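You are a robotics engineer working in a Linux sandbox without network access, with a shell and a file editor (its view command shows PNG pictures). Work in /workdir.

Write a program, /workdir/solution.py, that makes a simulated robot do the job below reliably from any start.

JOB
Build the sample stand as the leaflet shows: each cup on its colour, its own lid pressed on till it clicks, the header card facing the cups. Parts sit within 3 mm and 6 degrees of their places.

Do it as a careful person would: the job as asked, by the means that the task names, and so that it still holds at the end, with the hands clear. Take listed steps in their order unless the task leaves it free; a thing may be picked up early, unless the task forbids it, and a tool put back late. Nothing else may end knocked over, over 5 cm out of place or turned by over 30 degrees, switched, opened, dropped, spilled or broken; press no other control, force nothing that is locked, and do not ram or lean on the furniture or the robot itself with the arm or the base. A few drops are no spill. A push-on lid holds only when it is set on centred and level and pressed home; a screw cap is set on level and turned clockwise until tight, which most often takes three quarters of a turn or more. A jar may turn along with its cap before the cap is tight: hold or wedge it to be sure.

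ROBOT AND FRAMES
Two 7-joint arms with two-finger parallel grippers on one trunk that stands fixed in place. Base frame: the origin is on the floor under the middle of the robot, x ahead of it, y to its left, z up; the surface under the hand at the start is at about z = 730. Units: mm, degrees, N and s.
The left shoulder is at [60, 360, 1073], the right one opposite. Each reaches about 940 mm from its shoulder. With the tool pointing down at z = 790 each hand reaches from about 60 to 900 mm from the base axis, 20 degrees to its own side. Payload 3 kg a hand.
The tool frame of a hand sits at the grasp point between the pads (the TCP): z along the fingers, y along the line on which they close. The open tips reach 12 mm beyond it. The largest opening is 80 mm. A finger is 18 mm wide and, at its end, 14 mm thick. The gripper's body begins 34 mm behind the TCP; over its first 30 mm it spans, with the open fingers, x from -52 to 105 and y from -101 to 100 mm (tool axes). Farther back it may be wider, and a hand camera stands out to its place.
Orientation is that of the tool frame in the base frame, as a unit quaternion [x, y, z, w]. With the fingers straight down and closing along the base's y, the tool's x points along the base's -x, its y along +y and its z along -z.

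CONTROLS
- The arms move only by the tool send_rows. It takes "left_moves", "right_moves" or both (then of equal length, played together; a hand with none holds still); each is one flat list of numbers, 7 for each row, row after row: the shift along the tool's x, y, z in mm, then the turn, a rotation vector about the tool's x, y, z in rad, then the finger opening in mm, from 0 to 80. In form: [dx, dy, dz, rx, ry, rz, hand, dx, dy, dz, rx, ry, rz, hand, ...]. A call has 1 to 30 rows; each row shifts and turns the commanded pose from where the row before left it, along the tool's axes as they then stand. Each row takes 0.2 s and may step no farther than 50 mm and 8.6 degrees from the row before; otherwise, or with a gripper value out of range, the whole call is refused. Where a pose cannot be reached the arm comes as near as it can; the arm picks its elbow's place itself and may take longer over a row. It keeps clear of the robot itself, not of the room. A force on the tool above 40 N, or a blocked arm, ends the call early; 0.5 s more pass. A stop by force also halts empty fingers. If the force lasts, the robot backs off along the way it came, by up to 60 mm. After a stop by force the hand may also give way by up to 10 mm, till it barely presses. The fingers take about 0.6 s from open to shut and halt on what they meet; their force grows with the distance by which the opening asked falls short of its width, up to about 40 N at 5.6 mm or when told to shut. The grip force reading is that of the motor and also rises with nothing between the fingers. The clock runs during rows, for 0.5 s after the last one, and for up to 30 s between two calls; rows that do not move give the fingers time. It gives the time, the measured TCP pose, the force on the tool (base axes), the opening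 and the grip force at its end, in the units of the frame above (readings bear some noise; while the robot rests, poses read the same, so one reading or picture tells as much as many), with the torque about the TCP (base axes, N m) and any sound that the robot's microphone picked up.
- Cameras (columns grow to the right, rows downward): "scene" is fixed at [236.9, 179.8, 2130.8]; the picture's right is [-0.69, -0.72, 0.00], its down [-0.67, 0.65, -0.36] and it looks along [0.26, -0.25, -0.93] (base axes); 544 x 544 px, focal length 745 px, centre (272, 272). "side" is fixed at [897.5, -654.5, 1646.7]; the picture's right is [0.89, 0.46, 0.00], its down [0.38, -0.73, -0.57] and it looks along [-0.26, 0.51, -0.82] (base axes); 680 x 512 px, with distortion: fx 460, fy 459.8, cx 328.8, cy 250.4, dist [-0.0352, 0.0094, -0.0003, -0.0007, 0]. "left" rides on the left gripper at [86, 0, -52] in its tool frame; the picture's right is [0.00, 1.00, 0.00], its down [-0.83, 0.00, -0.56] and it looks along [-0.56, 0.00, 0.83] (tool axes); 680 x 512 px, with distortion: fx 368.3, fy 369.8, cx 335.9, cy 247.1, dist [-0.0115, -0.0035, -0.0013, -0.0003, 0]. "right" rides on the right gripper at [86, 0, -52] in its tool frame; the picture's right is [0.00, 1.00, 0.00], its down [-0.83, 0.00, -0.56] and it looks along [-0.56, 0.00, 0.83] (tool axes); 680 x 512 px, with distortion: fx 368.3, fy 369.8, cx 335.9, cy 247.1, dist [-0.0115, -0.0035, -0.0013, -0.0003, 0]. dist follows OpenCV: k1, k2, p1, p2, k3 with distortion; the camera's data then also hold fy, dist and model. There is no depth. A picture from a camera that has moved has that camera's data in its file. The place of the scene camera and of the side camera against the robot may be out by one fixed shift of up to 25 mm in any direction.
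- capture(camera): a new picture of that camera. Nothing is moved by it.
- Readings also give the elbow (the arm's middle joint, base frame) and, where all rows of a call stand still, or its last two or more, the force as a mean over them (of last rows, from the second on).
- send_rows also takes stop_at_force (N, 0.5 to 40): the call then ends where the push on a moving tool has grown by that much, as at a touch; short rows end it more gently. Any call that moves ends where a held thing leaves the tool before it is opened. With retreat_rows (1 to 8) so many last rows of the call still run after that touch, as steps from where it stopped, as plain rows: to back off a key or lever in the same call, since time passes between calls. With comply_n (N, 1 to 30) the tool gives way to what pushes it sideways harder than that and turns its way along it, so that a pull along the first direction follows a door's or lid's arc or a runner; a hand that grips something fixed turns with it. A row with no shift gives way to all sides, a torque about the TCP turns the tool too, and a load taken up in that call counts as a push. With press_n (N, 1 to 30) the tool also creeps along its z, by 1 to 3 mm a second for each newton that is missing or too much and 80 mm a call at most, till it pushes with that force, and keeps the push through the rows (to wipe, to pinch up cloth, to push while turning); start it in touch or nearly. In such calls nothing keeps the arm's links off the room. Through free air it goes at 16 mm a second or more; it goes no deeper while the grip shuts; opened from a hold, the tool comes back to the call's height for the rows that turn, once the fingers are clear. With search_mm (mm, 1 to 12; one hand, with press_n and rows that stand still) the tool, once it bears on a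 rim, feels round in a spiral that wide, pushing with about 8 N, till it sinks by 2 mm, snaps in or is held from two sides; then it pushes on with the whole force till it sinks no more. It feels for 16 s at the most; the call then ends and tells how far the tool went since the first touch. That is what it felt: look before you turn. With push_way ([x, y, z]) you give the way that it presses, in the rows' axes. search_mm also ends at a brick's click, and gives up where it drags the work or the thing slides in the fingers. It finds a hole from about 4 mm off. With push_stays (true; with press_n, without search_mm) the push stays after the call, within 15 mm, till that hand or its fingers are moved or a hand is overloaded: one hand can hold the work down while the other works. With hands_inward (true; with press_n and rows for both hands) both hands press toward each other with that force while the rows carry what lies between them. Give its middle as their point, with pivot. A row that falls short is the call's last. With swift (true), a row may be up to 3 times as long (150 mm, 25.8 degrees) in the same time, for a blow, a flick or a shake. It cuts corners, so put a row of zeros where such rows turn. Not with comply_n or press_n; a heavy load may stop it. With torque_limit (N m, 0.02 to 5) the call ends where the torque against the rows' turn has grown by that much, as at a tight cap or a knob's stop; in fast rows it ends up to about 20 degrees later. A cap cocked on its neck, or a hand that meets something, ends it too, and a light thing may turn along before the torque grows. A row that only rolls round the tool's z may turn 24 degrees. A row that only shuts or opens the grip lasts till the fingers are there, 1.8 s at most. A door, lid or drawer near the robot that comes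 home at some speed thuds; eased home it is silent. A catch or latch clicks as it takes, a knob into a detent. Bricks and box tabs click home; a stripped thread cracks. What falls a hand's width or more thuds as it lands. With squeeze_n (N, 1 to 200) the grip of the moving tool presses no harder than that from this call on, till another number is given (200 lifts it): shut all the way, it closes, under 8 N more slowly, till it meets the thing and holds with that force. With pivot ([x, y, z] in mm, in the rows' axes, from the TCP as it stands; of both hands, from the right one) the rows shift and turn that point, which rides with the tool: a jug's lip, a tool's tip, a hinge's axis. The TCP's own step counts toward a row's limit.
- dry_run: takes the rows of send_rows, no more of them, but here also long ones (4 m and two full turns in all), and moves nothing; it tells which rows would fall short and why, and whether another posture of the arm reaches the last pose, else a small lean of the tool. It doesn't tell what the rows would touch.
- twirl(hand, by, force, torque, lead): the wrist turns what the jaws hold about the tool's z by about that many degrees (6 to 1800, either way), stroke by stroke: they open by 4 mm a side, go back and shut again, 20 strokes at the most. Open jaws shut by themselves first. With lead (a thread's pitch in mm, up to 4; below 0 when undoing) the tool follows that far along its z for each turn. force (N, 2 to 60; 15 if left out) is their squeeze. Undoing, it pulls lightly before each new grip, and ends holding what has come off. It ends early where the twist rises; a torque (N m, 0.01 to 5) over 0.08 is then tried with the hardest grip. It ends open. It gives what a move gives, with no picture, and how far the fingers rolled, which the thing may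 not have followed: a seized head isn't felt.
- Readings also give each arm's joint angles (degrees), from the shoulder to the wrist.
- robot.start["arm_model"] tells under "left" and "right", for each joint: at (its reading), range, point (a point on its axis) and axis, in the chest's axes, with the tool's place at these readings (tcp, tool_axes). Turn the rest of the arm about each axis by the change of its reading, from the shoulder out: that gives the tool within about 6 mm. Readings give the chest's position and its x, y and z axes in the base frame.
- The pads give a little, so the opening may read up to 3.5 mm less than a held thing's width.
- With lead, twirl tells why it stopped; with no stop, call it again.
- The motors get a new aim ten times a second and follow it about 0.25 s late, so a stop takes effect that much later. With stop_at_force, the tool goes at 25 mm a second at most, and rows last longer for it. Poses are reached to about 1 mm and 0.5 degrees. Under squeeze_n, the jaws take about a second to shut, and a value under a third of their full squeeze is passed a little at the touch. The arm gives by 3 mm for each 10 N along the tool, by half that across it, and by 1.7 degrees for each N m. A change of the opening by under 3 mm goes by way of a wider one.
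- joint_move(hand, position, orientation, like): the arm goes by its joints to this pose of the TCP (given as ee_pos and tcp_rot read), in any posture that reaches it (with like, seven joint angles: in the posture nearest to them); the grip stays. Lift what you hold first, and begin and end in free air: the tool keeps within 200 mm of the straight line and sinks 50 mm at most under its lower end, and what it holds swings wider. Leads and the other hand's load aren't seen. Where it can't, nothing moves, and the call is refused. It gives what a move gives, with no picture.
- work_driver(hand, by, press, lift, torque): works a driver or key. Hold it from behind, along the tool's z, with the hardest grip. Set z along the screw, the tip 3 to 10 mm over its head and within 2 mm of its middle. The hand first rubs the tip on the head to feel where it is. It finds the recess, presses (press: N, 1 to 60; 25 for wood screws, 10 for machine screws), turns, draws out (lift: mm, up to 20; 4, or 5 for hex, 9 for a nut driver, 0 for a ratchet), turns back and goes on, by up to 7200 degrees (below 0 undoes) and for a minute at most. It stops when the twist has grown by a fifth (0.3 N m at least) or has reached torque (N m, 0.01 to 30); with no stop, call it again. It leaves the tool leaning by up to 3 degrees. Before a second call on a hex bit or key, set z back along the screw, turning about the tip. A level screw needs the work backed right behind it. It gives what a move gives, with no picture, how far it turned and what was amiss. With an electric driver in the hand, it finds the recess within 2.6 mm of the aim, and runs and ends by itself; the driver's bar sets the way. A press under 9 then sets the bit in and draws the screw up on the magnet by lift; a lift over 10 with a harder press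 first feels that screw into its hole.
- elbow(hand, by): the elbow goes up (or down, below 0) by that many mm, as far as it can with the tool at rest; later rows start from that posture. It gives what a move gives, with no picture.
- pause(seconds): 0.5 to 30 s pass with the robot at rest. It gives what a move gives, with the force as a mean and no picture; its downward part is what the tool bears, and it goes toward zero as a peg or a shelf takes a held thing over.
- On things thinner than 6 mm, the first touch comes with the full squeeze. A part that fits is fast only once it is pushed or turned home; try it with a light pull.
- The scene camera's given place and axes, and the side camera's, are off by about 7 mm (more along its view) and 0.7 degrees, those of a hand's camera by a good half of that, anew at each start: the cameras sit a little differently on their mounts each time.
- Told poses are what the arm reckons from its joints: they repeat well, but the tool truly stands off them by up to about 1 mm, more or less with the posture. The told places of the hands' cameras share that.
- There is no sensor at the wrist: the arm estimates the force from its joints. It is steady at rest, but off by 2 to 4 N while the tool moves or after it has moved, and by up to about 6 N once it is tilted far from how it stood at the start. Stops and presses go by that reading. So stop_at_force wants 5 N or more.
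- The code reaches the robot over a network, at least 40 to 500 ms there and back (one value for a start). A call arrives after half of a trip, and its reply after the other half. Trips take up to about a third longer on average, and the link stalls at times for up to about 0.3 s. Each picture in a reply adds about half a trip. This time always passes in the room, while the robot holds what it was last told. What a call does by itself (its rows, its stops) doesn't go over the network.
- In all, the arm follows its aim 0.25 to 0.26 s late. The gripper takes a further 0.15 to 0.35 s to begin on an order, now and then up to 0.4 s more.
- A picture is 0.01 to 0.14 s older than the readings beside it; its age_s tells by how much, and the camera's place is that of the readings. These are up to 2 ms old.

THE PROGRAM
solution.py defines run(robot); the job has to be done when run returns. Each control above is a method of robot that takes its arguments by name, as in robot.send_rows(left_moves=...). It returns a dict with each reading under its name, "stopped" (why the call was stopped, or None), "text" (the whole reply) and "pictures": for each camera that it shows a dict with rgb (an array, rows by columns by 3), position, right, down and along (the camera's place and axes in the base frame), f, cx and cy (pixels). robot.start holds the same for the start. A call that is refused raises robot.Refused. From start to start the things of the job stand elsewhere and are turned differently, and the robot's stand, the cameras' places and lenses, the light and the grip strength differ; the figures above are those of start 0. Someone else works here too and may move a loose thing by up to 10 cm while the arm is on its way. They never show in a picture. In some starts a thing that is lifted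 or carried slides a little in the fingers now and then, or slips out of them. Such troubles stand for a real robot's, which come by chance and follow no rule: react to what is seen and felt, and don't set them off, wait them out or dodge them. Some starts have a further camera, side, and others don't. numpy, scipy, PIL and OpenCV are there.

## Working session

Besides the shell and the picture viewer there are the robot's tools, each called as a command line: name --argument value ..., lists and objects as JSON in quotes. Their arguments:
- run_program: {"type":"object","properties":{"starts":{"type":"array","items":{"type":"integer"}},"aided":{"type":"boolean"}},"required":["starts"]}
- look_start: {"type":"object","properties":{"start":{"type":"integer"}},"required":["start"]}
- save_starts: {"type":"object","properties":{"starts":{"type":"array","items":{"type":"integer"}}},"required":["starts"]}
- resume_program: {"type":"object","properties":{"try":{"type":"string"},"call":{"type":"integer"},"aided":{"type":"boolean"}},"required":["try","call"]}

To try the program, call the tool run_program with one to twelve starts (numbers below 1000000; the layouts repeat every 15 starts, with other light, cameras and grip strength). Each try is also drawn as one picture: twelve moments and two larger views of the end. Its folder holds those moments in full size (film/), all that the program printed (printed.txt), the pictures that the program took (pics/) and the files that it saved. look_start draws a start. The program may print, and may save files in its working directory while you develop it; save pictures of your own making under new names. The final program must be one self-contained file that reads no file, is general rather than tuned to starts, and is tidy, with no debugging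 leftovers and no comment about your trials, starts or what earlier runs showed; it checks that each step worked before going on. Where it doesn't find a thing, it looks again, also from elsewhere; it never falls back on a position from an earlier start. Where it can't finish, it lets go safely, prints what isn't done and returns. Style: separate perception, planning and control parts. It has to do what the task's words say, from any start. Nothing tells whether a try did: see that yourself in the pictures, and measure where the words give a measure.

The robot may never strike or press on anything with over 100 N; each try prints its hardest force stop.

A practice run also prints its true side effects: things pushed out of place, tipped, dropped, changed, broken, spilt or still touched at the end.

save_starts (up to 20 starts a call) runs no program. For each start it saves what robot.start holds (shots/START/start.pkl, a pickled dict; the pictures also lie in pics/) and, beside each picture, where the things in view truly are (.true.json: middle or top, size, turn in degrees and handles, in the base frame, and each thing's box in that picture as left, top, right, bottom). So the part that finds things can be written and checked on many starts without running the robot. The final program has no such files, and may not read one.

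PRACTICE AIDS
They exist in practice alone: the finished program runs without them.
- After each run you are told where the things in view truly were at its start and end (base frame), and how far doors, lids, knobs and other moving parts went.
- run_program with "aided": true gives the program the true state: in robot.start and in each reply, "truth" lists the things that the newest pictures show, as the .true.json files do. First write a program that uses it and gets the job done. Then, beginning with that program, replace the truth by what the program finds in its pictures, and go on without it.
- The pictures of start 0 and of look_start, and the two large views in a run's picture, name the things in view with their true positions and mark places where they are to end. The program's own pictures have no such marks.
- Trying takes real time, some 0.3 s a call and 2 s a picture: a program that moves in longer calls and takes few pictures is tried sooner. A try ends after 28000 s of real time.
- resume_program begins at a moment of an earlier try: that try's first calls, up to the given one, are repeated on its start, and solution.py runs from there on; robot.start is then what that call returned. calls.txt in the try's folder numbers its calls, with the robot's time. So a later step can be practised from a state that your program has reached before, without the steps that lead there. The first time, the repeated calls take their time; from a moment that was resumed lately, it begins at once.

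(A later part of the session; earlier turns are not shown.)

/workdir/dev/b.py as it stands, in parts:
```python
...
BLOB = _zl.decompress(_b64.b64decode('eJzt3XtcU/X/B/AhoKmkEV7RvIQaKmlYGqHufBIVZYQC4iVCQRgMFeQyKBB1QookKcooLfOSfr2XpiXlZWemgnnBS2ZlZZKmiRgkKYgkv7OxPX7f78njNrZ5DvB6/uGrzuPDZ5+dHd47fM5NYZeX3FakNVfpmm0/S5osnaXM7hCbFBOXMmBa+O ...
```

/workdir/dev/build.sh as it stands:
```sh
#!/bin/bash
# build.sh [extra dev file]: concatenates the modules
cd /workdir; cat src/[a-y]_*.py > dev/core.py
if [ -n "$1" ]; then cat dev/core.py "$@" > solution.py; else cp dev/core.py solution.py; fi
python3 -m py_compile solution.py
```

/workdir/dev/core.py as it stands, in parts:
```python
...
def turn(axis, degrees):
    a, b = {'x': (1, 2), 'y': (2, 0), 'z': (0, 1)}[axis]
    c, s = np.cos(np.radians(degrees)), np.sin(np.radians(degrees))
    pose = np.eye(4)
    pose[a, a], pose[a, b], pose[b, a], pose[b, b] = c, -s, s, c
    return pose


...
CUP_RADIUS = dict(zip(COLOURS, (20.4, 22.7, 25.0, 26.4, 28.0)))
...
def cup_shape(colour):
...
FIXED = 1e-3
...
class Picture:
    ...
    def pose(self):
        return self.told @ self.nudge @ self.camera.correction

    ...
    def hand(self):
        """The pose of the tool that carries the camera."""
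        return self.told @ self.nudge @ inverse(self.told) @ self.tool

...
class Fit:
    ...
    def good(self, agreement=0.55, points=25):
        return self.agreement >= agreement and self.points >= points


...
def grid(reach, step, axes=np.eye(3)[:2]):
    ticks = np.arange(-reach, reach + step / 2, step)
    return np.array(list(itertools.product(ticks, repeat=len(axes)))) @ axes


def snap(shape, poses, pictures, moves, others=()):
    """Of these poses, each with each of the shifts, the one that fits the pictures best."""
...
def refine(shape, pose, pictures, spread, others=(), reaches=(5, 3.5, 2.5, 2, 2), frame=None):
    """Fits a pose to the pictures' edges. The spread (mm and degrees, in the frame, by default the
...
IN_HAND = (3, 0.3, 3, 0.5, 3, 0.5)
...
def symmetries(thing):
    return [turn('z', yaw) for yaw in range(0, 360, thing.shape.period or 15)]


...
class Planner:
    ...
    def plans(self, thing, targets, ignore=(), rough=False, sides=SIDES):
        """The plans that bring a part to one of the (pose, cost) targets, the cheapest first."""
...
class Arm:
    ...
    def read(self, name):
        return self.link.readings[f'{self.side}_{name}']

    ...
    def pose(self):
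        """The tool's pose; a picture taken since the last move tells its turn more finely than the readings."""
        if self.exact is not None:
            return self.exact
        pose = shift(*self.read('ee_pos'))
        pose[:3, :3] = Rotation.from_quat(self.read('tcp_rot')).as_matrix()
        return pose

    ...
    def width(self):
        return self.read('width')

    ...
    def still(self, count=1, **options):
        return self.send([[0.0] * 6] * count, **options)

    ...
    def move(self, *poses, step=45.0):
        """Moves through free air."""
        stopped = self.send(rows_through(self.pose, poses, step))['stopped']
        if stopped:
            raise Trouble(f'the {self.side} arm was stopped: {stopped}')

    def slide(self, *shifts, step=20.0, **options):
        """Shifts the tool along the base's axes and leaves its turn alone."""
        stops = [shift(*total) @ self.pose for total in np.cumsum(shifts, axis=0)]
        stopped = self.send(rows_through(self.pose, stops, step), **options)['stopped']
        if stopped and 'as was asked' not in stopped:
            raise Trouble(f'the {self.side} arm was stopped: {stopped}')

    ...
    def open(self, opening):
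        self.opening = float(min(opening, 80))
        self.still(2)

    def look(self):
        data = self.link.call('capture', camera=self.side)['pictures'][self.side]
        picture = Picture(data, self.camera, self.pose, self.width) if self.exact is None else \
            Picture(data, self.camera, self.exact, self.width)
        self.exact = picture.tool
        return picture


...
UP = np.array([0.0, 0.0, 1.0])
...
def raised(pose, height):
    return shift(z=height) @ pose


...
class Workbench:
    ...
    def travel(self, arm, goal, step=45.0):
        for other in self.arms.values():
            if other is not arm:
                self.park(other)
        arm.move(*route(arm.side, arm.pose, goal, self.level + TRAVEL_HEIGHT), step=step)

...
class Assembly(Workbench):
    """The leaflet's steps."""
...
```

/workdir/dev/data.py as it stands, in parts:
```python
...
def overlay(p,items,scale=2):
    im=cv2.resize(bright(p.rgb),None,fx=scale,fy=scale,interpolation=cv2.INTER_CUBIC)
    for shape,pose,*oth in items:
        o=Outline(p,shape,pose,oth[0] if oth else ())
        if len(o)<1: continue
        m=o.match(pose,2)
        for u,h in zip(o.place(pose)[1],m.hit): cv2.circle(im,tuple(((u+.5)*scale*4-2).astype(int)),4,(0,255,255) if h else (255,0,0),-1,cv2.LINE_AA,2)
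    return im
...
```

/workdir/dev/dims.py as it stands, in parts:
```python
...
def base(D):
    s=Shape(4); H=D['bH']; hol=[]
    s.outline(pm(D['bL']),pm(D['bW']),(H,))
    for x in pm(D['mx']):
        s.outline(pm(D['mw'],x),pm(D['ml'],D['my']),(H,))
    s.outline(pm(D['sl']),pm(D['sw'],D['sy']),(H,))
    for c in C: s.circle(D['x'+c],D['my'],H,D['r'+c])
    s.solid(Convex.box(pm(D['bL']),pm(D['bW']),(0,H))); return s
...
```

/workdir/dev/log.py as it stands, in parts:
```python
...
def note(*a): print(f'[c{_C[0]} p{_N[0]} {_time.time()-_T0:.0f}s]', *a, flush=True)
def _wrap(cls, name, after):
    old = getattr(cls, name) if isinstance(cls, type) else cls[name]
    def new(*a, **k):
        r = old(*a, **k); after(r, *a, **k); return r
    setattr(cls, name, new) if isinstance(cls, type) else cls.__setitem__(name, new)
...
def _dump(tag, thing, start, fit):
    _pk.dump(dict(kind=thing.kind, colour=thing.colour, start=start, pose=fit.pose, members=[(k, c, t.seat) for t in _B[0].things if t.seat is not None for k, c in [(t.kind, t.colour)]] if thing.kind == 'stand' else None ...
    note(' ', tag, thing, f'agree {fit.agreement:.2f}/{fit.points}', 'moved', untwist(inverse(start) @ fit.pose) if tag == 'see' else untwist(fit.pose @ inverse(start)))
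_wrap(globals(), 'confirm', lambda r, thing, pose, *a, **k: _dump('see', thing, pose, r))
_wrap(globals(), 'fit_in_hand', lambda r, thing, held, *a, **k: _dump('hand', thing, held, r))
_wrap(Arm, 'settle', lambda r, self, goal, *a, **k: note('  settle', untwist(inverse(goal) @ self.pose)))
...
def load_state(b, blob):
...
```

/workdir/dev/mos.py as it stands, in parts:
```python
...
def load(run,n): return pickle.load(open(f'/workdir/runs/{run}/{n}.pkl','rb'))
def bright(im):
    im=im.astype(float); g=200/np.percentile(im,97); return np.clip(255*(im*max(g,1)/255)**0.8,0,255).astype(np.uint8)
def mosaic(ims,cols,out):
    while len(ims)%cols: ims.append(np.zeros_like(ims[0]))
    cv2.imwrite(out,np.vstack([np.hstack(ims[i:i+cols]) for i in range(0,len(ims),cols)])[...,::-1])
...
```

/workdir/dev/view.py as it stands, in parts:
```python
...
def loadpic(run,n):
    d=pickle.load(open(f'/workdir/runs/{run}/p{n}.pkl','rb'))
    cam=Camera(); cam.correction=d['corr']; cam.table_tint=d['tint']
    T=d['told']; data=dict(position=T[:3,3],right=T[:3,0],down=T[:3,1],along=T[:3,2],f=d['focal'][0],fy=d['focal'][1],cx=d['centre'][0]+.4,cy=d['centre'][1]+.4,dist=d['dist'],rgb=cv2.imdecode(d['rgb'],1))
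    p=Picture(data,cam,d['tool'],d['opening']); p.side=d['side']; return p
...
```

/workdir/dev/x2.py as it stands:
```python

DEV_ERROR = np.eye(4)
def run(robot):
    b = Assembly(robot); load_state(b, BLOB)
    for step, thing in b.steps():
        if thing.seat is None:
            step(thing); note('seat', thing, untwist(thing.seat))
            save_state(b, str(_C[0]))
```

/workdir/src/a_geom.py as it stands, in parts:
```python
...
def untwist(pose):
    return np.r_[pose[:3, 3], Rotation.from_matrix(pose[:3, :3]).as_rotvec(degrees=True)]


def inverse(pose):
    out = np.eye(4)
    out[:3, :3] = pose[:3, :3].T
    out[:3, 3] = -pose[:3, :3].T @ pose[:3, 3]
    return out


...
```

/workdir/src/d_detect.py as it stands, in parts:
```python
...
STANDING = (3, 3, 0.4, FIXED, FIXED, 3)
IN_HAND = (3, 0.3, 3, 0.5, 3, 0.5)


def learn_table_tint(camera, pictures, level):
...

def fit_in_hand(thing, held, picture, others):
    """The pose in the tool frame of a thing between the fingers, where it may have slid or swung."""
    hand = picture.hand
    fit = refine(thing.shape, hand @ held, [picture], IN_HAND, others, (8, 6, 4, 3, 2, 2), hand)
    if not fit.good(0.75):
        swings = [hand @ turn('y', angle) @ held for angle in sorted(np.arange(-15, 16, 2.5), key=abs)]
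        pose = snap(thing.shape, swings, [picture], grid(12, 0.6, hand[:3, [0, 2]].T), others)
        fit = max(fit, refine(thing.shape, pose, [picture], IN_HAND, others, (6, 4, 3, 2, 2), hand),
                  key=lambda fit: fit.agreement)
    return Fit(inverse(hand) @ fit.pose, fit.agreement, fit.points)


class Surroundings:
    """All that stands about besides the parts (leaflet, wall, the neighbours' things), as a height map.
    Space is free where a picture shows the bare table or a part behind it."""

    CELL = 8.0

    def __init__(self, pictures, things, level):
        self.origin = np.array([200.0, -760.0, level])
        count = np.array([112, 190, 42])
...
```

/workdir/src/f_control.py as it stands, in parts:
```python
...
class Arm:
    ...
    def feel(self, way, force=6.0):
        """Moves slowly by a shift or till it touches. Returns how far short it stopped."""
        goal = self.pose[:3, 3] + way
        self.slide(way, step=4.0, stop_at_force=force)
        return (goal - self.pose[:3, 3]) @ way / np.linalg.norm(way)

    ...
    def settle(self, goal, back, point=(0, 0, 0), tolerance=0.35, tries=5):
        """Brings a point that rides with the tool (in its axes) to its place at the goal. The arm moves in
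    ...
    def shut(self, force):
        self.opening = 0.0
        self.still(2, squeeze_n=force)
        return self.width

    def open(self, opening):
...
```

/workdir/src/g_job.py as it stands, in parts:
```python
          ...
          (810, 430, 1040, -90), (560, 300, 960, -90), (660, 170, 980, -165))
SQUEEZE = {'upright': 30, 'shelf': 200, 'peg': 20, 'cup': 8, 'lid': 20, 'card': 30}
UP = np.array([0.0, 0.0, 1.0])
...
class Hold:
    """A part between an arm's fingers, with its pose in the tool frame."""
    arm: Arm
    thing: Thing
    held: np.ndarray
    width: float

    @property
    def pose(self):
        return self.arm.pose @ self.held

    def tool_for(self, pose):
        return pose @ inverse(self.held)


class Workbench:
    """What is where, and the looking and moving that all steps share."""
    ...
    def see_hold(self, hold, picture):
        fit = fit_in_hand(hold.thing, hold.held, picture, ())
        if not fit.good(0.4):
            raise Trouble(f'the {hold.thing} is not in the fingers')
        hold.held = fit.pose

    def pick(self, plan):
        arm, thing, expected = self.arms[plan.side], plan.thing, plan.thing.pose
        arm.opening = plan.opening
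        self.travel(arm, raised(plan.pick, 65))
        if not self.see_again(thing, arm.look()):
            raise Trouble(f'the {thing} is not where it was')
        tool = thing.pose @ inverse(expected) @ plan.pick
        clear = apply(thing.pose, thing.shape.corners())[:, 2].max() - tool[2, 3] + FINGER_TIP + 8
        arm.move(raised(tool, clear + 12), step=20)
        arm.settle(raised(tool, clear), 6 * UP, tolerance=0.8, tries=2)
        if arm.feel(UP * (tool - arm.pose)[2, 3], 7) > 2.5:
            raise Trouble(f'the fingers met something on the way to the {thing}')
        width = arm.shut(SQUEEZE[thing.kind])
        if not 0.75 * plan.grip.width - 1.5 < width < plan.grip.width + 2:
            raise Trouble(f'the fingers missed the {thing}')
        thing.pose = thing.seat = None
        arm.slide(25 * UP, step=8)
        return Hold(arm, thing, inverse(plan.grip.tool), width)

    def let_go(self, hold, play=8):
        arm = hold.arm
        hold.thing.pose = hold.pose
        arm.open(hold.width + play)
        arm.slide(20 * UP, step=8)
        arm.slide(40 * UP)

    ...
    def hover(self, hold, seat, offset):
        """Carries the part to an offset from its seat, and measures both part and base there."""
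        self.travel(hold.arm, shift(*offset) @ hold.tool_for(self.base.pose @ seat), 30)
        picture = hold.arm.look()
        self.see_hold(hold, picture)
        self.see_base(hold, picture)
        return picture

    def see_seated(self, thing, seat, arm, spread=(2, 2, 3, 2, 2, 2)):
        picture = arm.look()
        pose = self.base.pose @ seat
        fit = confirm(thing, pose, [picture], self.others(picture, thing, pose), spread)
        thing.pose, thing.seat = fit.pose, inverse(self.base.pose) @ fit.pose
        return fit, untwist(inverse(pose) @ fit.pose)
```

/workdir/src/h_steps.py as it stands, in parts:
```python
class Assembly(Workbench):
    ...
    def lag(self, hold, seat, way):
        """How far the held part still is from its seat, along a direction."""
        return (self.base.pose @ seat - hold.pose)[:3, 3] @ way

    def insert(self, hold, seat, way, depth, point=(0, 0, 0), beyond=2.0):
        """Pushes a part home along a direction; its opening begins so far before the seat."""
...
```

resume_program --try "013_start8" --call 135

```text
start 8: the program crashed; ended at 277 s after 10 calls; force stops 0; side effects: ss cup yellow is still touched; picture: runs/014_start8/film.png
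truly, at the start (base frame, mm): sample stand base middle [589.0, 15.0, 741.0], turned -90.0 degrees; holed shelf middle [703.0, -22.0, 734.0], turned -90.0 degrees; wooden upright middle [781.0, 161.0, 758.0], turned -78.0 degrees; dark cross peg middle [782.0, 91.0, 734.0], turned -96.0 degrees; wooden upright middle [658.0, 367.0, 758.0], turned 100.0 degrees; dark cross peg middle [778.0, -195.0, 734.0], turned 178.0 degrees; header card middle [881.0, -260.0, 793.0], turned -85.0 degrees; yellow sample cup middle [645.0, 269.0, 751.0], turned -175.0 degrees; green sample cup middle [431.0, -6.0, 753.0], turned 155.0 degrees; red sample cup middle [863.0, 345.0, 755.0], turned -24.0 degrees; blue sample cup middle [462.0, 263.0, 758.0], turned -75.0 degrees; black sample cup middle [545.0, 422.0, 762.0], turned -43.0 degrees; yellow cup lid middle [459.0, -282.0, 737.0], turned -125.0 degrees; green cup lid middle [747.0, -324.0, 737.0], turned 67.0 degrees; red cup lid middle [428.0, -196.0, 737.0], turned -117.0 degrees; blue cup lid middle [630.0, -346.0, 737.0], turned 89.0 degrees
truly, at the end (base frame, mm): sample stand base middle [590.0, 15.0, 741.0], turned -90.0 degrees; holed shelf middle [583.0, 15.0, 772.0], turned -90.0 degrees; wooden upright middle [582.0, 191.0, 768.0], turned -90.0 degrees; dark cross peg middle [587.0, -161.0, 781.0], turned -89.0 degrees; wooden upright middle [584.0, -161.0, 768.0], turned 90.0 degrees; dark cross peg middle [583.0, 192.0, 781.0], turned -90.0 degrees; header card middle [881.0, -260.0, 793.0], turned -85.0 degrees; yellow sample cup middle [581.0, 146.0, 812.0], turned -175.0 degrees; green sample cup middle [431.0, -6.0, 753.0], turned 155.0 degrees; red sample cup middle [863.0, 345.0, 755.0], turned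 -24.0 degrees; blue sample cup middle [462.0, 263.0, 758.0], turned -75.0 degrees; black sample cup middle [545.0, 422.0, 762.0], turned -43.0 degrees; yellow cup lid middle [459.0, -282.0, 737.0], turned -125.0 degrees; green cup lid middle [747.0, -324.0, 737.0], turned 67.0 degrees; red cup lid middle [428.0, -196.0, 737.0], turned -117.0 degrees; blue cup lid middle [630.0, -346.0, 737.0], turned 89.0 degrees
[c0 p0 137s] PICK yellow cup left cost 0.0 at [645. 269. 769.] lean 0 roll -51 -38 w 40.8 55 to [581. 147.]
[c2 p1 142s]   see yellow cup agree 0.79/195 moved [ 0.13 -0.14 -0.14  0.   -0.    0.  ]
[c5 p1 145s]   settle [ 0.07 -0.01 -0.43  0.14 -0.18 -0.3 ]
[c6 p1 146s]   feel short -0.57 F [-0.1  0.   1.7]
[c7 p1 150s]   shut 34.3 5.3
[c10 p2 157s]   hand yellow cup agree 0.39/145 moved [-11.4   -0.06   5.91   0.05  -7.01   0.03]
Traceback (most recent call last):
  File "solution.py", line 1710, in run
    step(thing); note('seat', thing, untwist(thing.seat))
    ~~~~^^^^^^^
  File "solution.py", line 1621, in place_cup
    self.hover(hold, seat, (depth + 14) * UP)
    ~~~~~~~~~~^^^^^^^^^^^^^^^^^^^^^^^^^^^^^^^
  File "solution.py", line 1553, in hover
    self.see_hold(hold, picture)
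    ~~~~~~~~~~~~~^^^^^^^^^^^^^^^
  File "solution.py", line 1500, in see_hold
    raise Trouble(f'the {hold.thing} is not in the fingers')
<run_path>.Trouble: the yellow cup is not in the fingers
```

```bash
cd /workdir/dev && python3 view.py 014_start8 2
```

```text
(no output)
```

View /tmp/v.png

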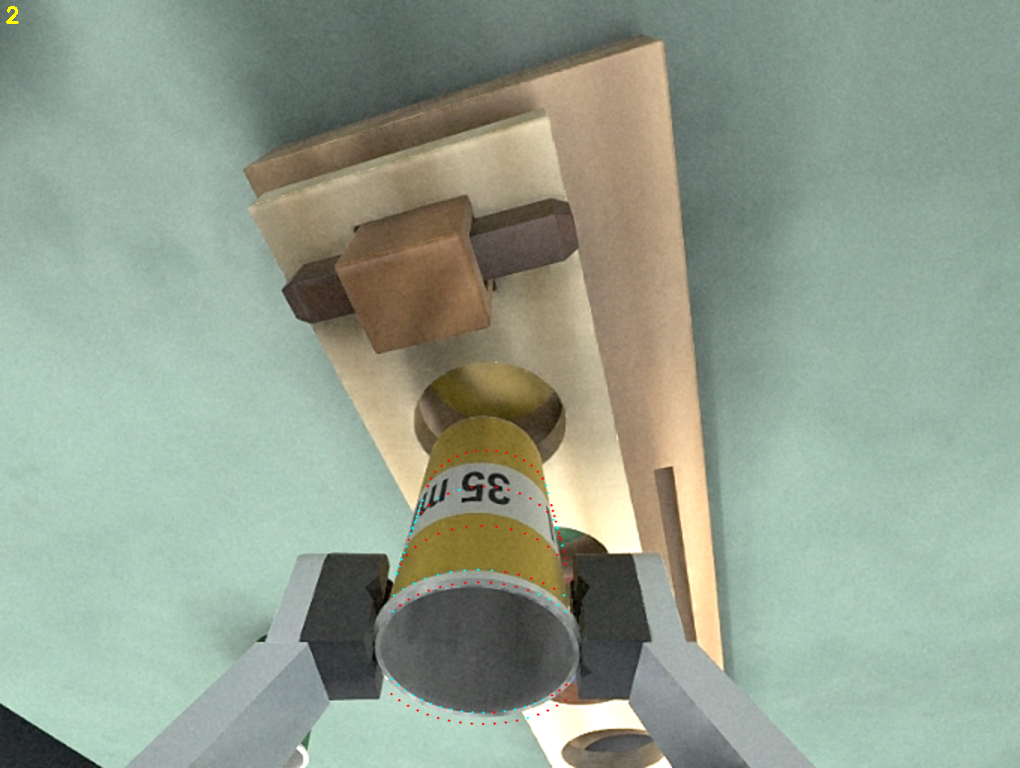

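```bash
cd /workdir/dev && cat > t8.py <<'E'
from view import *
p=loadpic('014_start8',2); d=pickle.load(open('/workdir/runs/014_start8/f2_hand_cup.pkl','rb'))
sh=cup_shape('yellow'); print(p.opening, d['start'])
a=overlay(p,[(sh,p.hand@d['start'])],4)[1050:2000,850:1750]
b=cv2.resize(bright(p.rgb),None,fx=4,fy=4,interpolation=cv2.INTER_CUBIC)[1050:2000,850:1750]
mosaic([a,b],2,'/tmp/v.png')
E
python3 t8.py
```

```text
32.5 [[-1.   0.  -0.   0. ]
 [ 0.   1.   0.   0. ]
 [ 0.   0.  -1.  39.2]
 [ 0.   0.   0.   1. ]]
```

View /tmp/v.png

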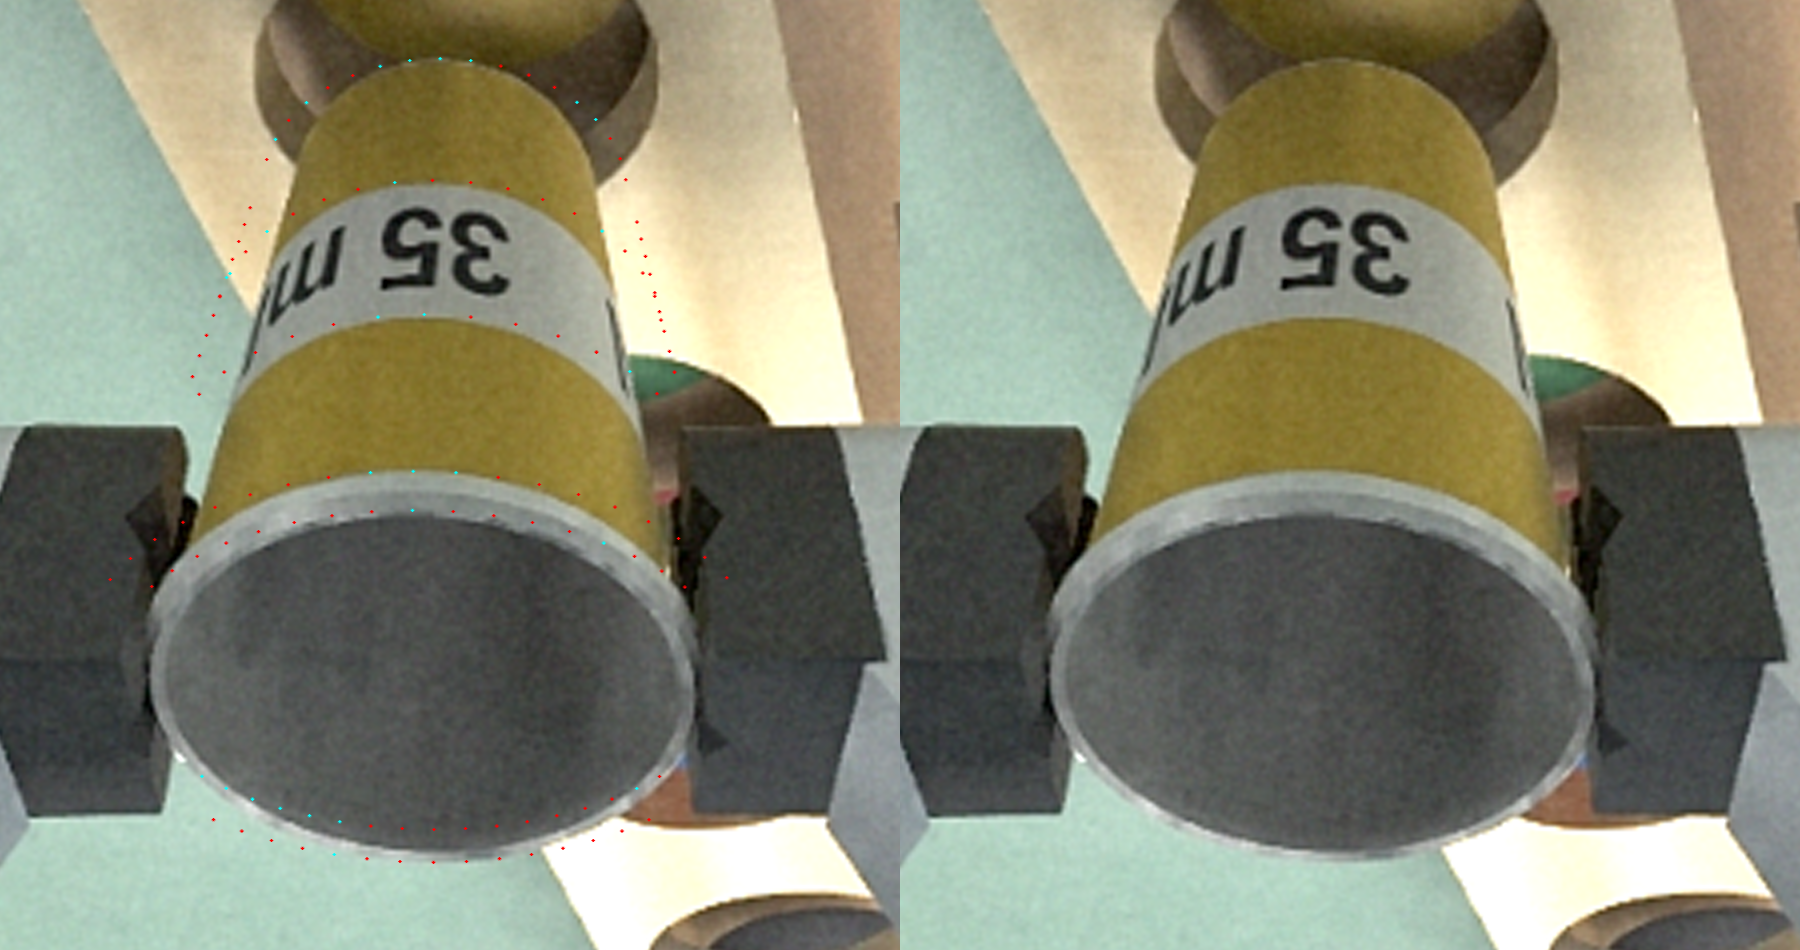

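```bash
cd /workdir && cat >> src/a_geom.py <<'E'


class Squeezed(Shape):
    """A soft shape, pressed together along its y to a share of its width."""

    def __init__(self, shape, share):
        super().__init__()
        self.shape, self.scale = shape, np.array([1.0, share, 1.0])

    def edges(self, eye):
        points, tangents, rims = self.shape.edges(eye / self.scale)
        return points * self.scale, tangents * self.scale, rims

    def hides(self, points, eye, grow=-0.08):
        return self.shape.hides(points / self.scale, eye / self.scale, grow)
E
dev/build.sh; cd dev; cat > t8.py <<'E'
from view import *
p=loadpic('014_start8',2); d=pickle.load(open('/workdir/runs/014_start8/f2_hand_cup.pkl','rb'))
for sh in np.arange(.76,.9,.01):
    f=refine(Squeezed(cup_shape('yellow'),sh),p.hand@d['start'],[p],IN_HAND,(),(8,6,4,3,2,2),p.hand); print(round(sh,2),round(f.agreement,2),f.points,untwist(inverse(p.hand)@f.pose@inverse(d['start'])))
E
python3 t8.py
```

```text
0.76 0.42 191 [ 2.21  0.06 -2.    0.06 -1.22 -0.  ]
0.77 0.5 189 [ 2.38 -0.03 -2.12  0.18 -1.18  0.03]
0.78 0.63 188 [ 2.64  0.02 -2.32  0.08 -1.15  0.03]
0.79 0.81 186 [ 2.52  0.09 -2.29 -0.09 -1.12 -0.07]
0.8 0.84 185 [ 2.01  0.07 -1.99 -0.11 -1.05 -0.09]
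0.81 0.71 184 [ 0.71 -0.02 -0.83 -0.11 -0.31 -0.03]
0.82 0.76 181 [-0.13 -0.05 -0.12 -0.09 -0.06 -0.03]
0.83 0.69 176 [-0.82 -0.11  0.46 -0.13  0.13 -0.07]
0.84 0.61 171 [-1.1  -0.13  0.66 -0.11  0.11 -0.04]
0.85 0.44 169 [-0.48 -0.02  0.06 -0.13 -0.12 -0.02]
0.86 0.44 167 [-0.28 -0.08 -0.12 -0.04 -0.09 -0.02]
0.87 0.38 162 [ 0.04 -0.08 -0.47 -0.01 -0.3  -0.02]
0.88 0.39 159 [-0.19 -0.1  -0.23  0.1  -0.06 -0.  ]
0.89 0.37 155 [-0.22 -0.05 -0.21  0.12 -0.04 -0.01]
0.9 0.36 152 [ 0.03  0.07 -0.44  0.   -0.24  0.01]
```

```bash
cd /workdir && python3 - <<'E'
s=open('src/d_detect.py').read()
a=s.index("def fit_in_hand"); b=s.index("class Surroundings")
s=s[:a]+'''def fit_in_hand(shape, held, picture, spread):
    """The pose in the tool frame of a shape between the fingers, where it may have slid or swung."""
    hand = picture.hand
    fit = refine(shape, hand @ held, [picture], spread, (), (8, 6, 4, 3, 2, 2), hand)
    if not fit.good(0.65):
        swings = [hand @ turn('y', angle) @ held for angle in sorted(np.arange(-15, 16, 2.5), key=abs)]
        pose = snap(shape, swings, [picture], grid(12, 0.6, hand[:3, [0, 2]].T))
        fit = max(fit, refine(shape, pose, [picture], spread, (), (6, 4, 3, 2, 2), hand), key=lambda fit: fit.agreement)
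    return Fit(inverse(hand) @ fit.pose, fit.agreement, fit.points)


'''+s[b:]
s=s.replace("IN_HAND = (3, 0.3, 3, 0.5, 3, 0.5)\n","IN_HAND = (3, 0.3, 3, 0.5, 3, 0.5)\nSOFT_IN_HAND = (0.05, 0.3, 3, 0.5, 3, FIXED)\n")
open('src/d_detect.py','w').write(s)
s=open('src/g_job.py').read()
s=s.replace("'cup': 8","'cup': 3.5")
s=s.replace('''    def tool_for(self, pose):''','''    @property
    def shape(self):
        if self.thing.kind != 'cup':
            return self.thing.shape
        return Squeezed(self.thing.shape, min(1.0, (self.arm.width + 1) / (2 * CUP_RADIUS[self.thing.colour])))

    def tool_for(self, pose):''')
s=s.replace("fit = fit_in_hand(hold.thing, hold.held, picture, ())","fit = fit_in_hand(hold.shape, hold.held, picture, SOFT_IN_HAND if hold.thing.kind == 'cup' else IN_HAND)")
s=s.replace("arm.open(hold.width + play)","arm.open(hold.opening)").replace("def let_go(self, hold, play=8):","def let_go(self, hold):")
s=s.replace("    held: np.ndarray\n    width: float\n","    held: np.ndarray\n    opening: float\n").replace("inverse(plan.grip.tool), width)","inverse(plan.grip.tool), plan.grip.width + 8)")
open('src/g_job.py','w').write(s)
s=open('dev/log.py').read()
s=s.replace("_wrap(globals(), 'fit_in_hand', lambda r, thing, held, *a, **k: _dump('hand', thing, held, r))","""_F = []
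_wrap(globals(), 'fit_in_hand', lambda r, shape, held, *a, **k: _F.append((held, r)))
_oldsee = Workbench.see_hold
def _see(self, hold, *a, **k):
    try: return _oldsee(self, hold, *a, **k)
    finally:
        if _F: _dump('hand', hold.thing, *_F.pop()); note('    width', hold.arm.width)
Workbench.see_hold = _see""")
open('dev/log.py','w').write(s)
E
dev/build.sh dev/log.py dev/b.py dev/x2.py
```

```text
(no output)
```

resume_program --try "013_start8" --call 135

```text
start 8: the program crashed; ended at 278 s after 9 calls; force stops 0; side effects: ss cup yellow is still touched; picture: runs/015_start8/film.png
truly, at the start (base frame, mm): sample stand base middle [589.0, 15.0, 741.0], turned -90.0 degrees; holed shelf middle [703.0, -22.0, 734.0], turned -90.0 degrees; wooden upright middle [781.0, 161.0, 758.0], turned -78.0 degrees; dark cross peg middle [782.0, 91.0, 734.0], turned -96.0 degrees; wooden upright middle [658.0, 367.0, 758.0], turned 100.0 degrees; dark cross peg middle [778.0, -195.0, 734.0], turned 178.0 degrees; header card middle [881.0, -260.0, 793.0], turned -85.0 degrees; yellow sample cup middle [645.0, 269.0, 751.0], turned -175.0 degrees; green sample cup middle [431.0, -6.0, 753.0], turned 155.0 degrees; red sample cup middle [863.0, 345.0, 755.0], turned -24.0 degrees; blue sample cup middle [462.0, 263.0, 758.0], turned -75.0 degrees; black sample cup middle [545.0, 422.0, 762.0], turned -43.0 degrees; yellow cup lid middle [459.0, -282.0, 737.0], turned -125.0 degrees; green cup lid middle [747.0, -324.0, 737.0], turned 67.0 degrees; red cup lid middle [428.0, -196.0, 737.0], turned -117.0 degrees; blue cup lid middle [630.0, -346.0, 737.0], turned 89.0 degrees
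truly, at the end (base frame, mm): sample stand base middle [590.0, 15.0, 741.0], turned -90.0 degrees; holed shelf middle [583.0, 15.0, 772.0], turned -90.0 degrees; wooden upright middle [582.0, 191.0, 768.0], turned -90.0 degrees; dark cross peg middle [587.0, -161.0, 781.0], turned -89.0 degrees; wooden upright middle [584.0, -161.0, 768.0], turned 90.0 degrees; dark cross peg middle [583.0, 192.0, 781.0], turned -90.0 degrees; header card middle [881.0, -260.0, 793.0], turned -85.0 degrees; yellow sample cup middle [579.0, 147.0, 809.0], turned 175.0 degrees; green sample cup middle [431.0, -6.0, 753.0], turned 155.0 degrees; red sample cup middle [863.0, 345.0, 755.0], turned -24.0 degrees; blue sample cup middle [462.0, 263.0, 758.0], turned -75.0 degrees; black sample cup middle [545.0, 422.0, 762.0], turned -43.0 degrees; yellow cup lid middle [459.0, -282.0, 737.0], turned -125.0 degrees; green cup lid middle [747.0, -324.0, 737.0], turned 67.0 degrees; red cup lid middle [428.0, -196.0, 737.0], turned -117.0 degrees; blue cup lid middle [630.0, -346.0, 737.0], turned 89.0 degrees
[c0 p0 1s] PICK yellow cup left cost 0.0 at [645. 269. 769.] lean 0 roll -51 -38 w 40.8 55 to [581. 147.]
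[c2 p1 5s]   see yellow cup agree 0.82/195 moved [ 0.14 -0.26 -0.13  0.   -0.    0.  ]
[c4 p1 7s]   settle [ 0.78 -0.11 -0.11  0.3  -0.2   0.02]
[c5 p1 8s]   feel short -0.09 F [0.9 0.4 1.9]
[c6 p1 10s]   shut 35.5 7.6
[c9 p2 18s]   hand yellow cup agree 0.25/185 moved [-7.85 -0.06 10.33  0.06  7.25  0.  ]
[c9 p2 18s]     width 32.0
Traceback (most recent call last):
  File "solution.py", line 1738, in run
    step(thing); note('seat', thing, untwist(thing.seat))
    ~~~~^^^^^^^
  File "solution.py", line 1642, in place_cup
    self.hover(hold, seat, (depth + 14) * UP)
    ~~~~~~~~~~^^^^^^^^^^^^^^^^^^^^^^^^^^^^^^^
  File "solution.py", line 1574, in hover
    self.see_hold(hold, picture)
    ~~~~~~~~~~~~~^^^^^^^^^^^^^^^
  File "solution.py", line 1707, in _see
    try: return _oldsee(self, hold, *a, **k)
                ~~~~~~~^^^^^^^^^^^^^^^^^^^^^
  File "solution.py", line 1521, in see_hold
    raise Trouble(f'the {hold.thing} is not in the fingers')
<run_path>.Trouble: the yellow cup is not in the fingers
```

```bash
cd /workdir/dev && python3 view.py 015_start8 2
```

```text
(no output)
```

View /tmp/v.png

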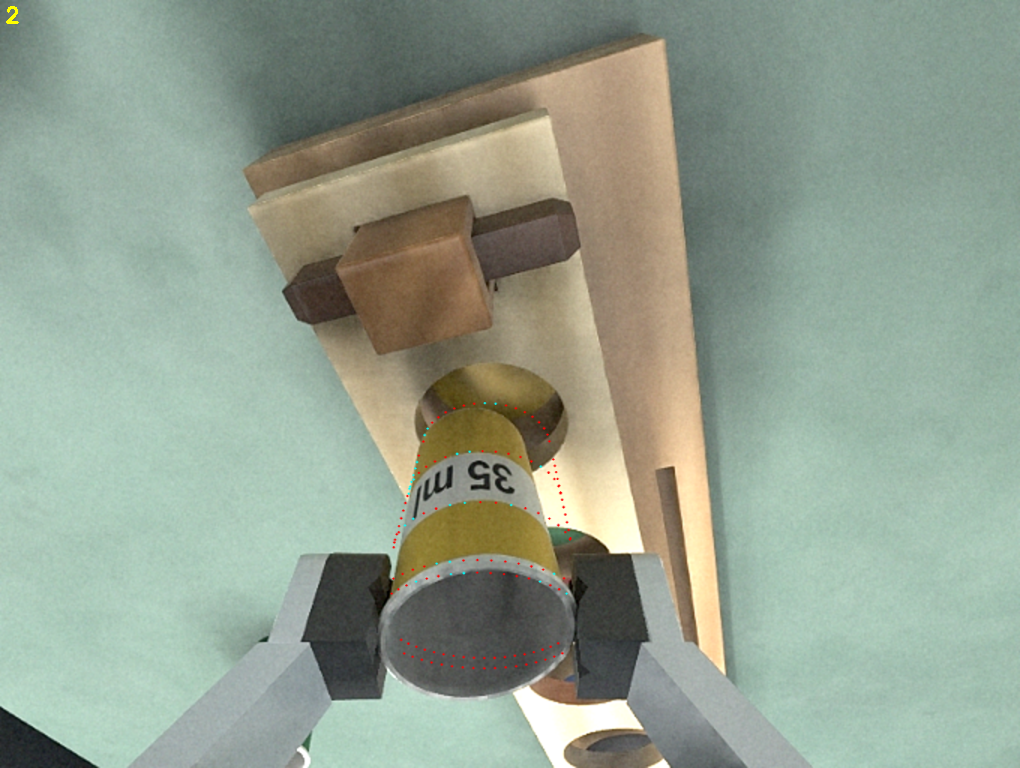

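```bash
cd /workdir && cat > dev/x4.py <<'E'

def run(robot):
    b = Assembly(robot); load_state(b, BLOB)
    arm = b.arms['left']
    for cup, ways in ((b.cups[0], [(200, 40), (200, 37), (200, 34), (200, 31), (200, 50), (2, 0), (6, 0), (10, 0), (200, 50)]), (b.cups[4], [(200, 54), (200, 51), (200, 48), (200, 45), (200, 66), (4, 0), (10, 0), (16, 0), (200, 66)])):
        plan = b.planner.plans(cup, [(cup.pose @ s, 0) for s in symmetries(cup)], sides=['left'])[0]
        arm.opening = plan.opening
        b.travel(arm, raised(plan.pick, 40)); arm.move(plan.pick, step=8)
        for force, opening in ways:
            arm.opening = opening; arm.still(4, squeeze_n=force); w = arm.width
            arm.still(12); note(cup, force, opening, w, arm.width, arm.read('finger_force')); arm.look()
        arm.slide(60 * UP)
E
dev/build.sh dev/log.py dev/b.py dev/x4.py
```

```text
(no output)
```

resume_program --try "013_start8" --call 135

```text
start 8: the program ran to its end; ended at 378 s after 60 calls; force stops 0; side effects: ss cup yellow broken; ss cup black broken; picture: runs/016_start8/film.png
truly, at the start (base frame, mm): sample stand base middle [589.0, 15.0, 741.0], turned -90.0 degrees; holed shelf middle [703.0, -22.0, 734.0], turned -90.0 degrees; wooden upright middle [781.0, 161.0, 758.0], turned -78.0 degrees; dark cross peg middle [782.0, 91.0, 734.0], turned -96.0 degrees; wooden upright middle [658.0, 367.0, 758.0], turned 100.0 degrees; dark cross peg middle [778.0, -195.0, 734.0], turned 178.0 degrees; header card middle [881.0, -260.0, 793.0], turned -85.0 degrees; yellow sample cup middle [645.0, 269.0, 751.0], turned -175.0 degrees; green sample cup middle [431.0, -6.0, 753.0], turned 155.0 degrees; red sample cup middle [863.0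, 345.0, 755.0], turned -24.0 degrees; blue sample cup middle [462.0, 263.0, 758.0], turned -75.0 degrees; black sample cup middle [545.0, 422.0, 762.0], turned -43.0 degrees; yellow cup lid middle [459.0, -282.0, 737.0], turned -125.0 degrees; green cup lid middle [747.0, -324.0, 737.0], turned 67.0 degrees; red cup lid middle [428.0, -196.0, 737.0], turned -117.0 degrees; blue cup lid middle [630.0, -346.0, 737.0], turned 89.0 degrees
truly, at the end (base frame, mm): sample stand base middle [590.0, 15.0, 741.0], turned -90.0 degrees; holed shelf middle [583.0, 15.0, 772.0], turned -90.0 degrees; wooden upright middle [582.0, 191.0, 768.0], turned -90.0 degrees; dark cross peg middle [587.0, -161.0, 781.0], turned -89.0 degrees; wooden upright middle [584.0, -161.0, 768.0], turned 90.0 degrees; dark cross peg middle [583.0, 192.0, 781.0], turned -90.0 degrees; header card middle [881.0, -260.0, 793.0], turned -85.0 degrees; yellow sample cup middle [646.0, 267.0, 751.0], turned -168.0 degrees; green sample cup middle [431.0, -6.0, 753.0], turned 155.0 degrees; red sample cup middle [863.0, 345.0, 755.0], turned -24.0 degrees; blue sample cup middle [462.0, 263.0, 758.0], turned -75.0 degrees; black sample cup middle [545.0, 421.0, 762.0], turned -45.0 degrees; yellow cup lid middle [459.0, -282.0, 737.0], turned -125.0 degrees; green cup lid middle [747.0, -324.0, 737.0], turned 67.0 degrees; red cup lid middle [428.0, -196.0, 737.0], turned -117.0 degrees; blue cup lid middle [630.0, -346.0, 737.0], turned 89.0 degrees
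[c4 p0 15s] yellow cup 200 40 40.5 40.5 1.2
[c6 p1 20s]   send_rows {'squeeze_n': 200} stopped in row 2 (left hand): the held thing left the tool; the commanded pose is now the measured one
[c7 p1 25s] yellow cup 200 37 35.4 37.2 3.4
[c9 p2 28s]   send_rows {'squeeze_n': 200} heard: crack | stopped in row 4 (left hand): the held thing left the tool; the commanded pose is now the measured one
[c10 p2 32s] yellow cup 200 34 27.7 34.3 1.0
[c12 p3 35s]   send_rows {'squeeze_n': 200} stopped in row 3 (left hand): the held thing left the tool; the commanded pose is now the measured one
[c13 p3 39s] yellow cup 200 31 31.3 30.9 0.6
[c16 p4 44s] yellow cup 200 50 50.0 50.0 0.0
[c19 p5 55s] yellow cup 2 0 26.9 27.7 3.5
[c22 p6 63s] yellow cup 6 0 27.7 27.7 4.1
[c25 p7 72s] yellow cup 10 0 26.2 25.2 9.2
[c28 p8 79s] yellow cup 200 50 50.2 50.2 0.0
[c34 p9 96s] black cup 200 54 54.2 54.2 0.2
[c36 p10 100s]   send_rows {'squeeze_n': 200} stopped in row 3 (left hand): the held thing left the tool; the commanded pose is now the measured one
[c37 p10 103s] black cup 200 51 50.8 51.2 0.9
[c39 p11 106s]   send_rows {'squeeze_n': 200} heard: crack | stopped in row 3 (left hand): the held thing left the tool; the commanded pose is now the measured one
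[c40 p11 110s] black cup 200 48 47.8 48.5 1.8
[c42 p12 113s]   send_rows {'squeeze_n': 200} stopped in row 3 (left hand): the held thing left the tool; the commanded pose is now the measured one
[c43 p12 117s] black cup 200 45 43.5 45.6 2.4
[c46 p13 122s] black cup 200 66 65.5 65.5 0.1
[c49 p14 131s] black cup 4 0 44.4 44.0 2.6
[c52 p15 140s] black cup 10 0 41.3 37.7 8.1
[c55 p16 150s] black cup 16 0 32.6 24.0 14.5
[c58 p17 156s] black cup 200 66 66.1 66.1 0.1
```

```bash
cd /workdir && cat > dev/x4.py <<'E'

def run(robot):
    b = Assembly(robot); load_state(b, BLOB)
    arm = b.arms['left']
    for cup, first in zip(b.cups, (1, 2, 3, 5, 1)):
        plan = b.planner.plans(cup, [(cup.pose @ s, 0) for s in symmetries(cup)], sides=['left'])[0]
        arm.opening = plan.opening
        b.travel(arm, raised(plan.pick, 40)); arm.move(plan.pick, step=8)
        line = []
        for force in [f for f in (1, 2, 3, 4, 5, 6, 8, 10, 12, 14, 17, 20, 25) if f >= first]:
            arm.opening = 0; t = arm.still(2, squeeze_n=force)['text']; w = arm.width
            t += arm.still(12)['text']; line.append(f"{force}:{w}>{arm.width}({arm.read('finger_force')})")
            if force in (first, 4) and cup is b.cups[0]: arm.look()
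            if 'crack' in t: break
        note(cup, *line)
        arm.open(plan.opening); arm.slide(60 * UP)
E
dev/build.sh dev/log.py dev/b.py dev/x4.py
```

```text
(no output)
```

resume_program --try "013_start8" --call 135

```text
start 8: the program ran to its end; ended at 460 s after 84 calls; force stops 0; side effects: ss cup yellow broken; ss cup green broken; ss cup red broken; ss cup blue broken; ss cup black broken; picture: runs/017_start8/film.png
truly, at the start (base frame, mm): sample stand base middle [589.0, 15.0, 741.0], turned -90.0 degrees; holed shelf middle [703.0, -22.0, 734.0], turned -90.0 degrees; wooden upright middle [781.0, 161.0, 758.0], turned -78.0 degrees; dark cross peg middle [782.0, 91.0, 734.0], turned -96.0 degrees; wooden upright middle [658.0, 367.0, 758.0], turned 100.0 degrees; dark cross peg middle [778.0, -195.0, 734.0], turned 178.0 degrees; header card middle [881.0, -260.0, 793.0], turned -85.0 degrees; yellow sample cup middle [645.0, 269.0, 751.0], turned -175.0 degrees; green sample cup middle [431.0, -6.0, 753.0], turned 155.0 degrees; red sample cup middle [863.0, 345.0, 755.0], turned -24.0 degrees; blue sample cup middle [462.0, 263.0, 758.0], turned -75.0 degrees; black sample cup middle [545.0, 422.0, 762.0], turned -43.0 degrees; yellow cup lid middle [459.0, -282.0, 737.0], turned -125.0 degrees; green cup lid middle [747.0, -324.0, 737.0], turned 67.0 degrees; red cup lid middle [428.0, -196.0, 737.0], turned -117.0 degrees; blue cup lid middle [630.0, -346.0, 737.0], turned 89.0 degrees
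truly, at the end (base frame, mm): sample stand base middle [590.0, 15.0, 741.0], turned -90.0 degrees; holed shelf middle [583.0, 15.0, 772.0], turned -90.0 degrees; wooden upright middle [582.0, 191.0, 768.0], turned -90.0 degrees; dark cross peg middle [587.0, -161.0, 781.0], turned -89.0 degrees; wooden upright middle [584.0, -161.0, 768.0], turned 90.0 degrees; dark cross peg middle [583.0, 192.0, 781.0], turned -90.0 degrees; header card middle [881.0, -260.0, 793.0], turned -85.0 degrees; yellow sample cup middle [645.0, 268.0, 751.0], turned -174.0 degrees; green sample cup middle [431.0, -6.0, 753.0], turned 156.0 degrees; red sample cup middle [863.0, 345.0, 755.0], turned -24.0 degrees; blue sample cup middle [462.0, 262.0, 758.0], turned -75.0 degrees; black sample cup middle [545.0, 422.0, 762.0], turned -45.0 degrees; yellow cup lid middle [459.0, -282.0, 737.0], turned -125.0 degrees; green cup lid middle [747.0, -324.0, 737.0], turned 67.0 degrees; red cup lid middle [428.0, -196.0, 737.0], turned -117.0 degrees; blue cup lid middle [630.0, -346.0, 737.0], turned 89.0 degrees
[c3 p0 12s]   send_rows {'squeeze_n': 1} stopped in row 2 (left hand): the held thing left the tool; the commanded pose is now the measured one
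[c18 p2 55s]   send_rows {} heard: crack
[c18 p2 55s] yellow cup 1:38.6>35.9(2.6) 2:35.9>35.9(2.7) 3:35.9>35.9(2.6) 4:35.9>35.9(2.5) 5:34.2>34.2(4.0) 6:34.2>34.2(4.2) 8:33.0>30.9(5.7)
[c36 p2 106s]   send_rows {} heard: crack
[c36 p2 106s] green cup 2:38.9>39.8(3.1) 3:39.8>39.8(2.9) 4:39.8>39.8(2.6) 5:38.9>38.9(3.0) 6:38.2>38.2(3.5) 8:36.7>36.2(5.8) 10:35.2>32.1(7.5)
[c52 p2 152s]   send_rows {} heard: crack
[c52 p2 152s] red cup 3:42.5>42.3(3.8) 4:42.3>42.3(3.8) 5:42.3>42.3(4.1) 6:42.3>42.3(3.5) 8:41.1>41.1(5.0) 10:39.3>36.4(7.7)
[c64 p2 190s]   send_rows {} heard: crack
[c64 p2 190s] blue cup 5:45.2>44.2(3.3) 6:43.5>43.5(3.5) 8:41.5>40.5(6.0) 10:38.9>36.7(7.2)
[c82 p2 243s]   send_rows {} heard: crack
[c82 p2 243s] black cup 1:53.0>53.0(1.1) 2:51.9>51.9(1.1) 3:51.9>51.9(1.0) 4:51.0>49.1(1.9) 5:47.9>46.9(3.4) 6:46.2>45.7(4.1) 8:44.5>41.5(5.7)
```

```bash
cd /workdir && python3 - <<'E'
s=open('src/g_job.py').read()
s=s.replace("'cup': 3.5","'cup': 1.5")
open('src/g_job.py','w').write(s)
s=open('src/f_control.py').read()
s=s.replace('''        self.opening = 0.0
        self.still(2, squeeze_n=force)
        return self.width
''','''        """Shuts the fingers and waits till they stand still. Returns their opening."""
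        self.opening = 0.0
        self.still(2, squeeze_n=force)
        for _ in range(6 if force < 8 else 0):
            before = self.width
            self.still(4)
            if before - self.width < 0.4:
                break
        return self.width
''')
open('src/f_control.py','w').write(s)
s=open('src/h_steps.py').read()
s=s.replace('''        self.hover(hold, seat, (depth + 14) * UP)
        self.insert(hold, seat, -UP, depth)
        self.let_go(hold)
        self.see_seated(cup''','''        self.hover(hold, seat, (depth + 14) * UP)
        hold.arm.settle(raised(hold.tool_for(self.base.pose @ seat), depth + 3), 6 * UP, hold.held[:3, 3], 0.6)
        hold.arm.feel(self.lag(hold, seat, -UP) * -UP)
        self.let_go(hold)
        self.see_seated(cup''')
open('src/h_steps.py','w').write(s)
E
dev/build.sh dev/log.py dev/b.py dev/x2.py
```

```text
(no output)
```

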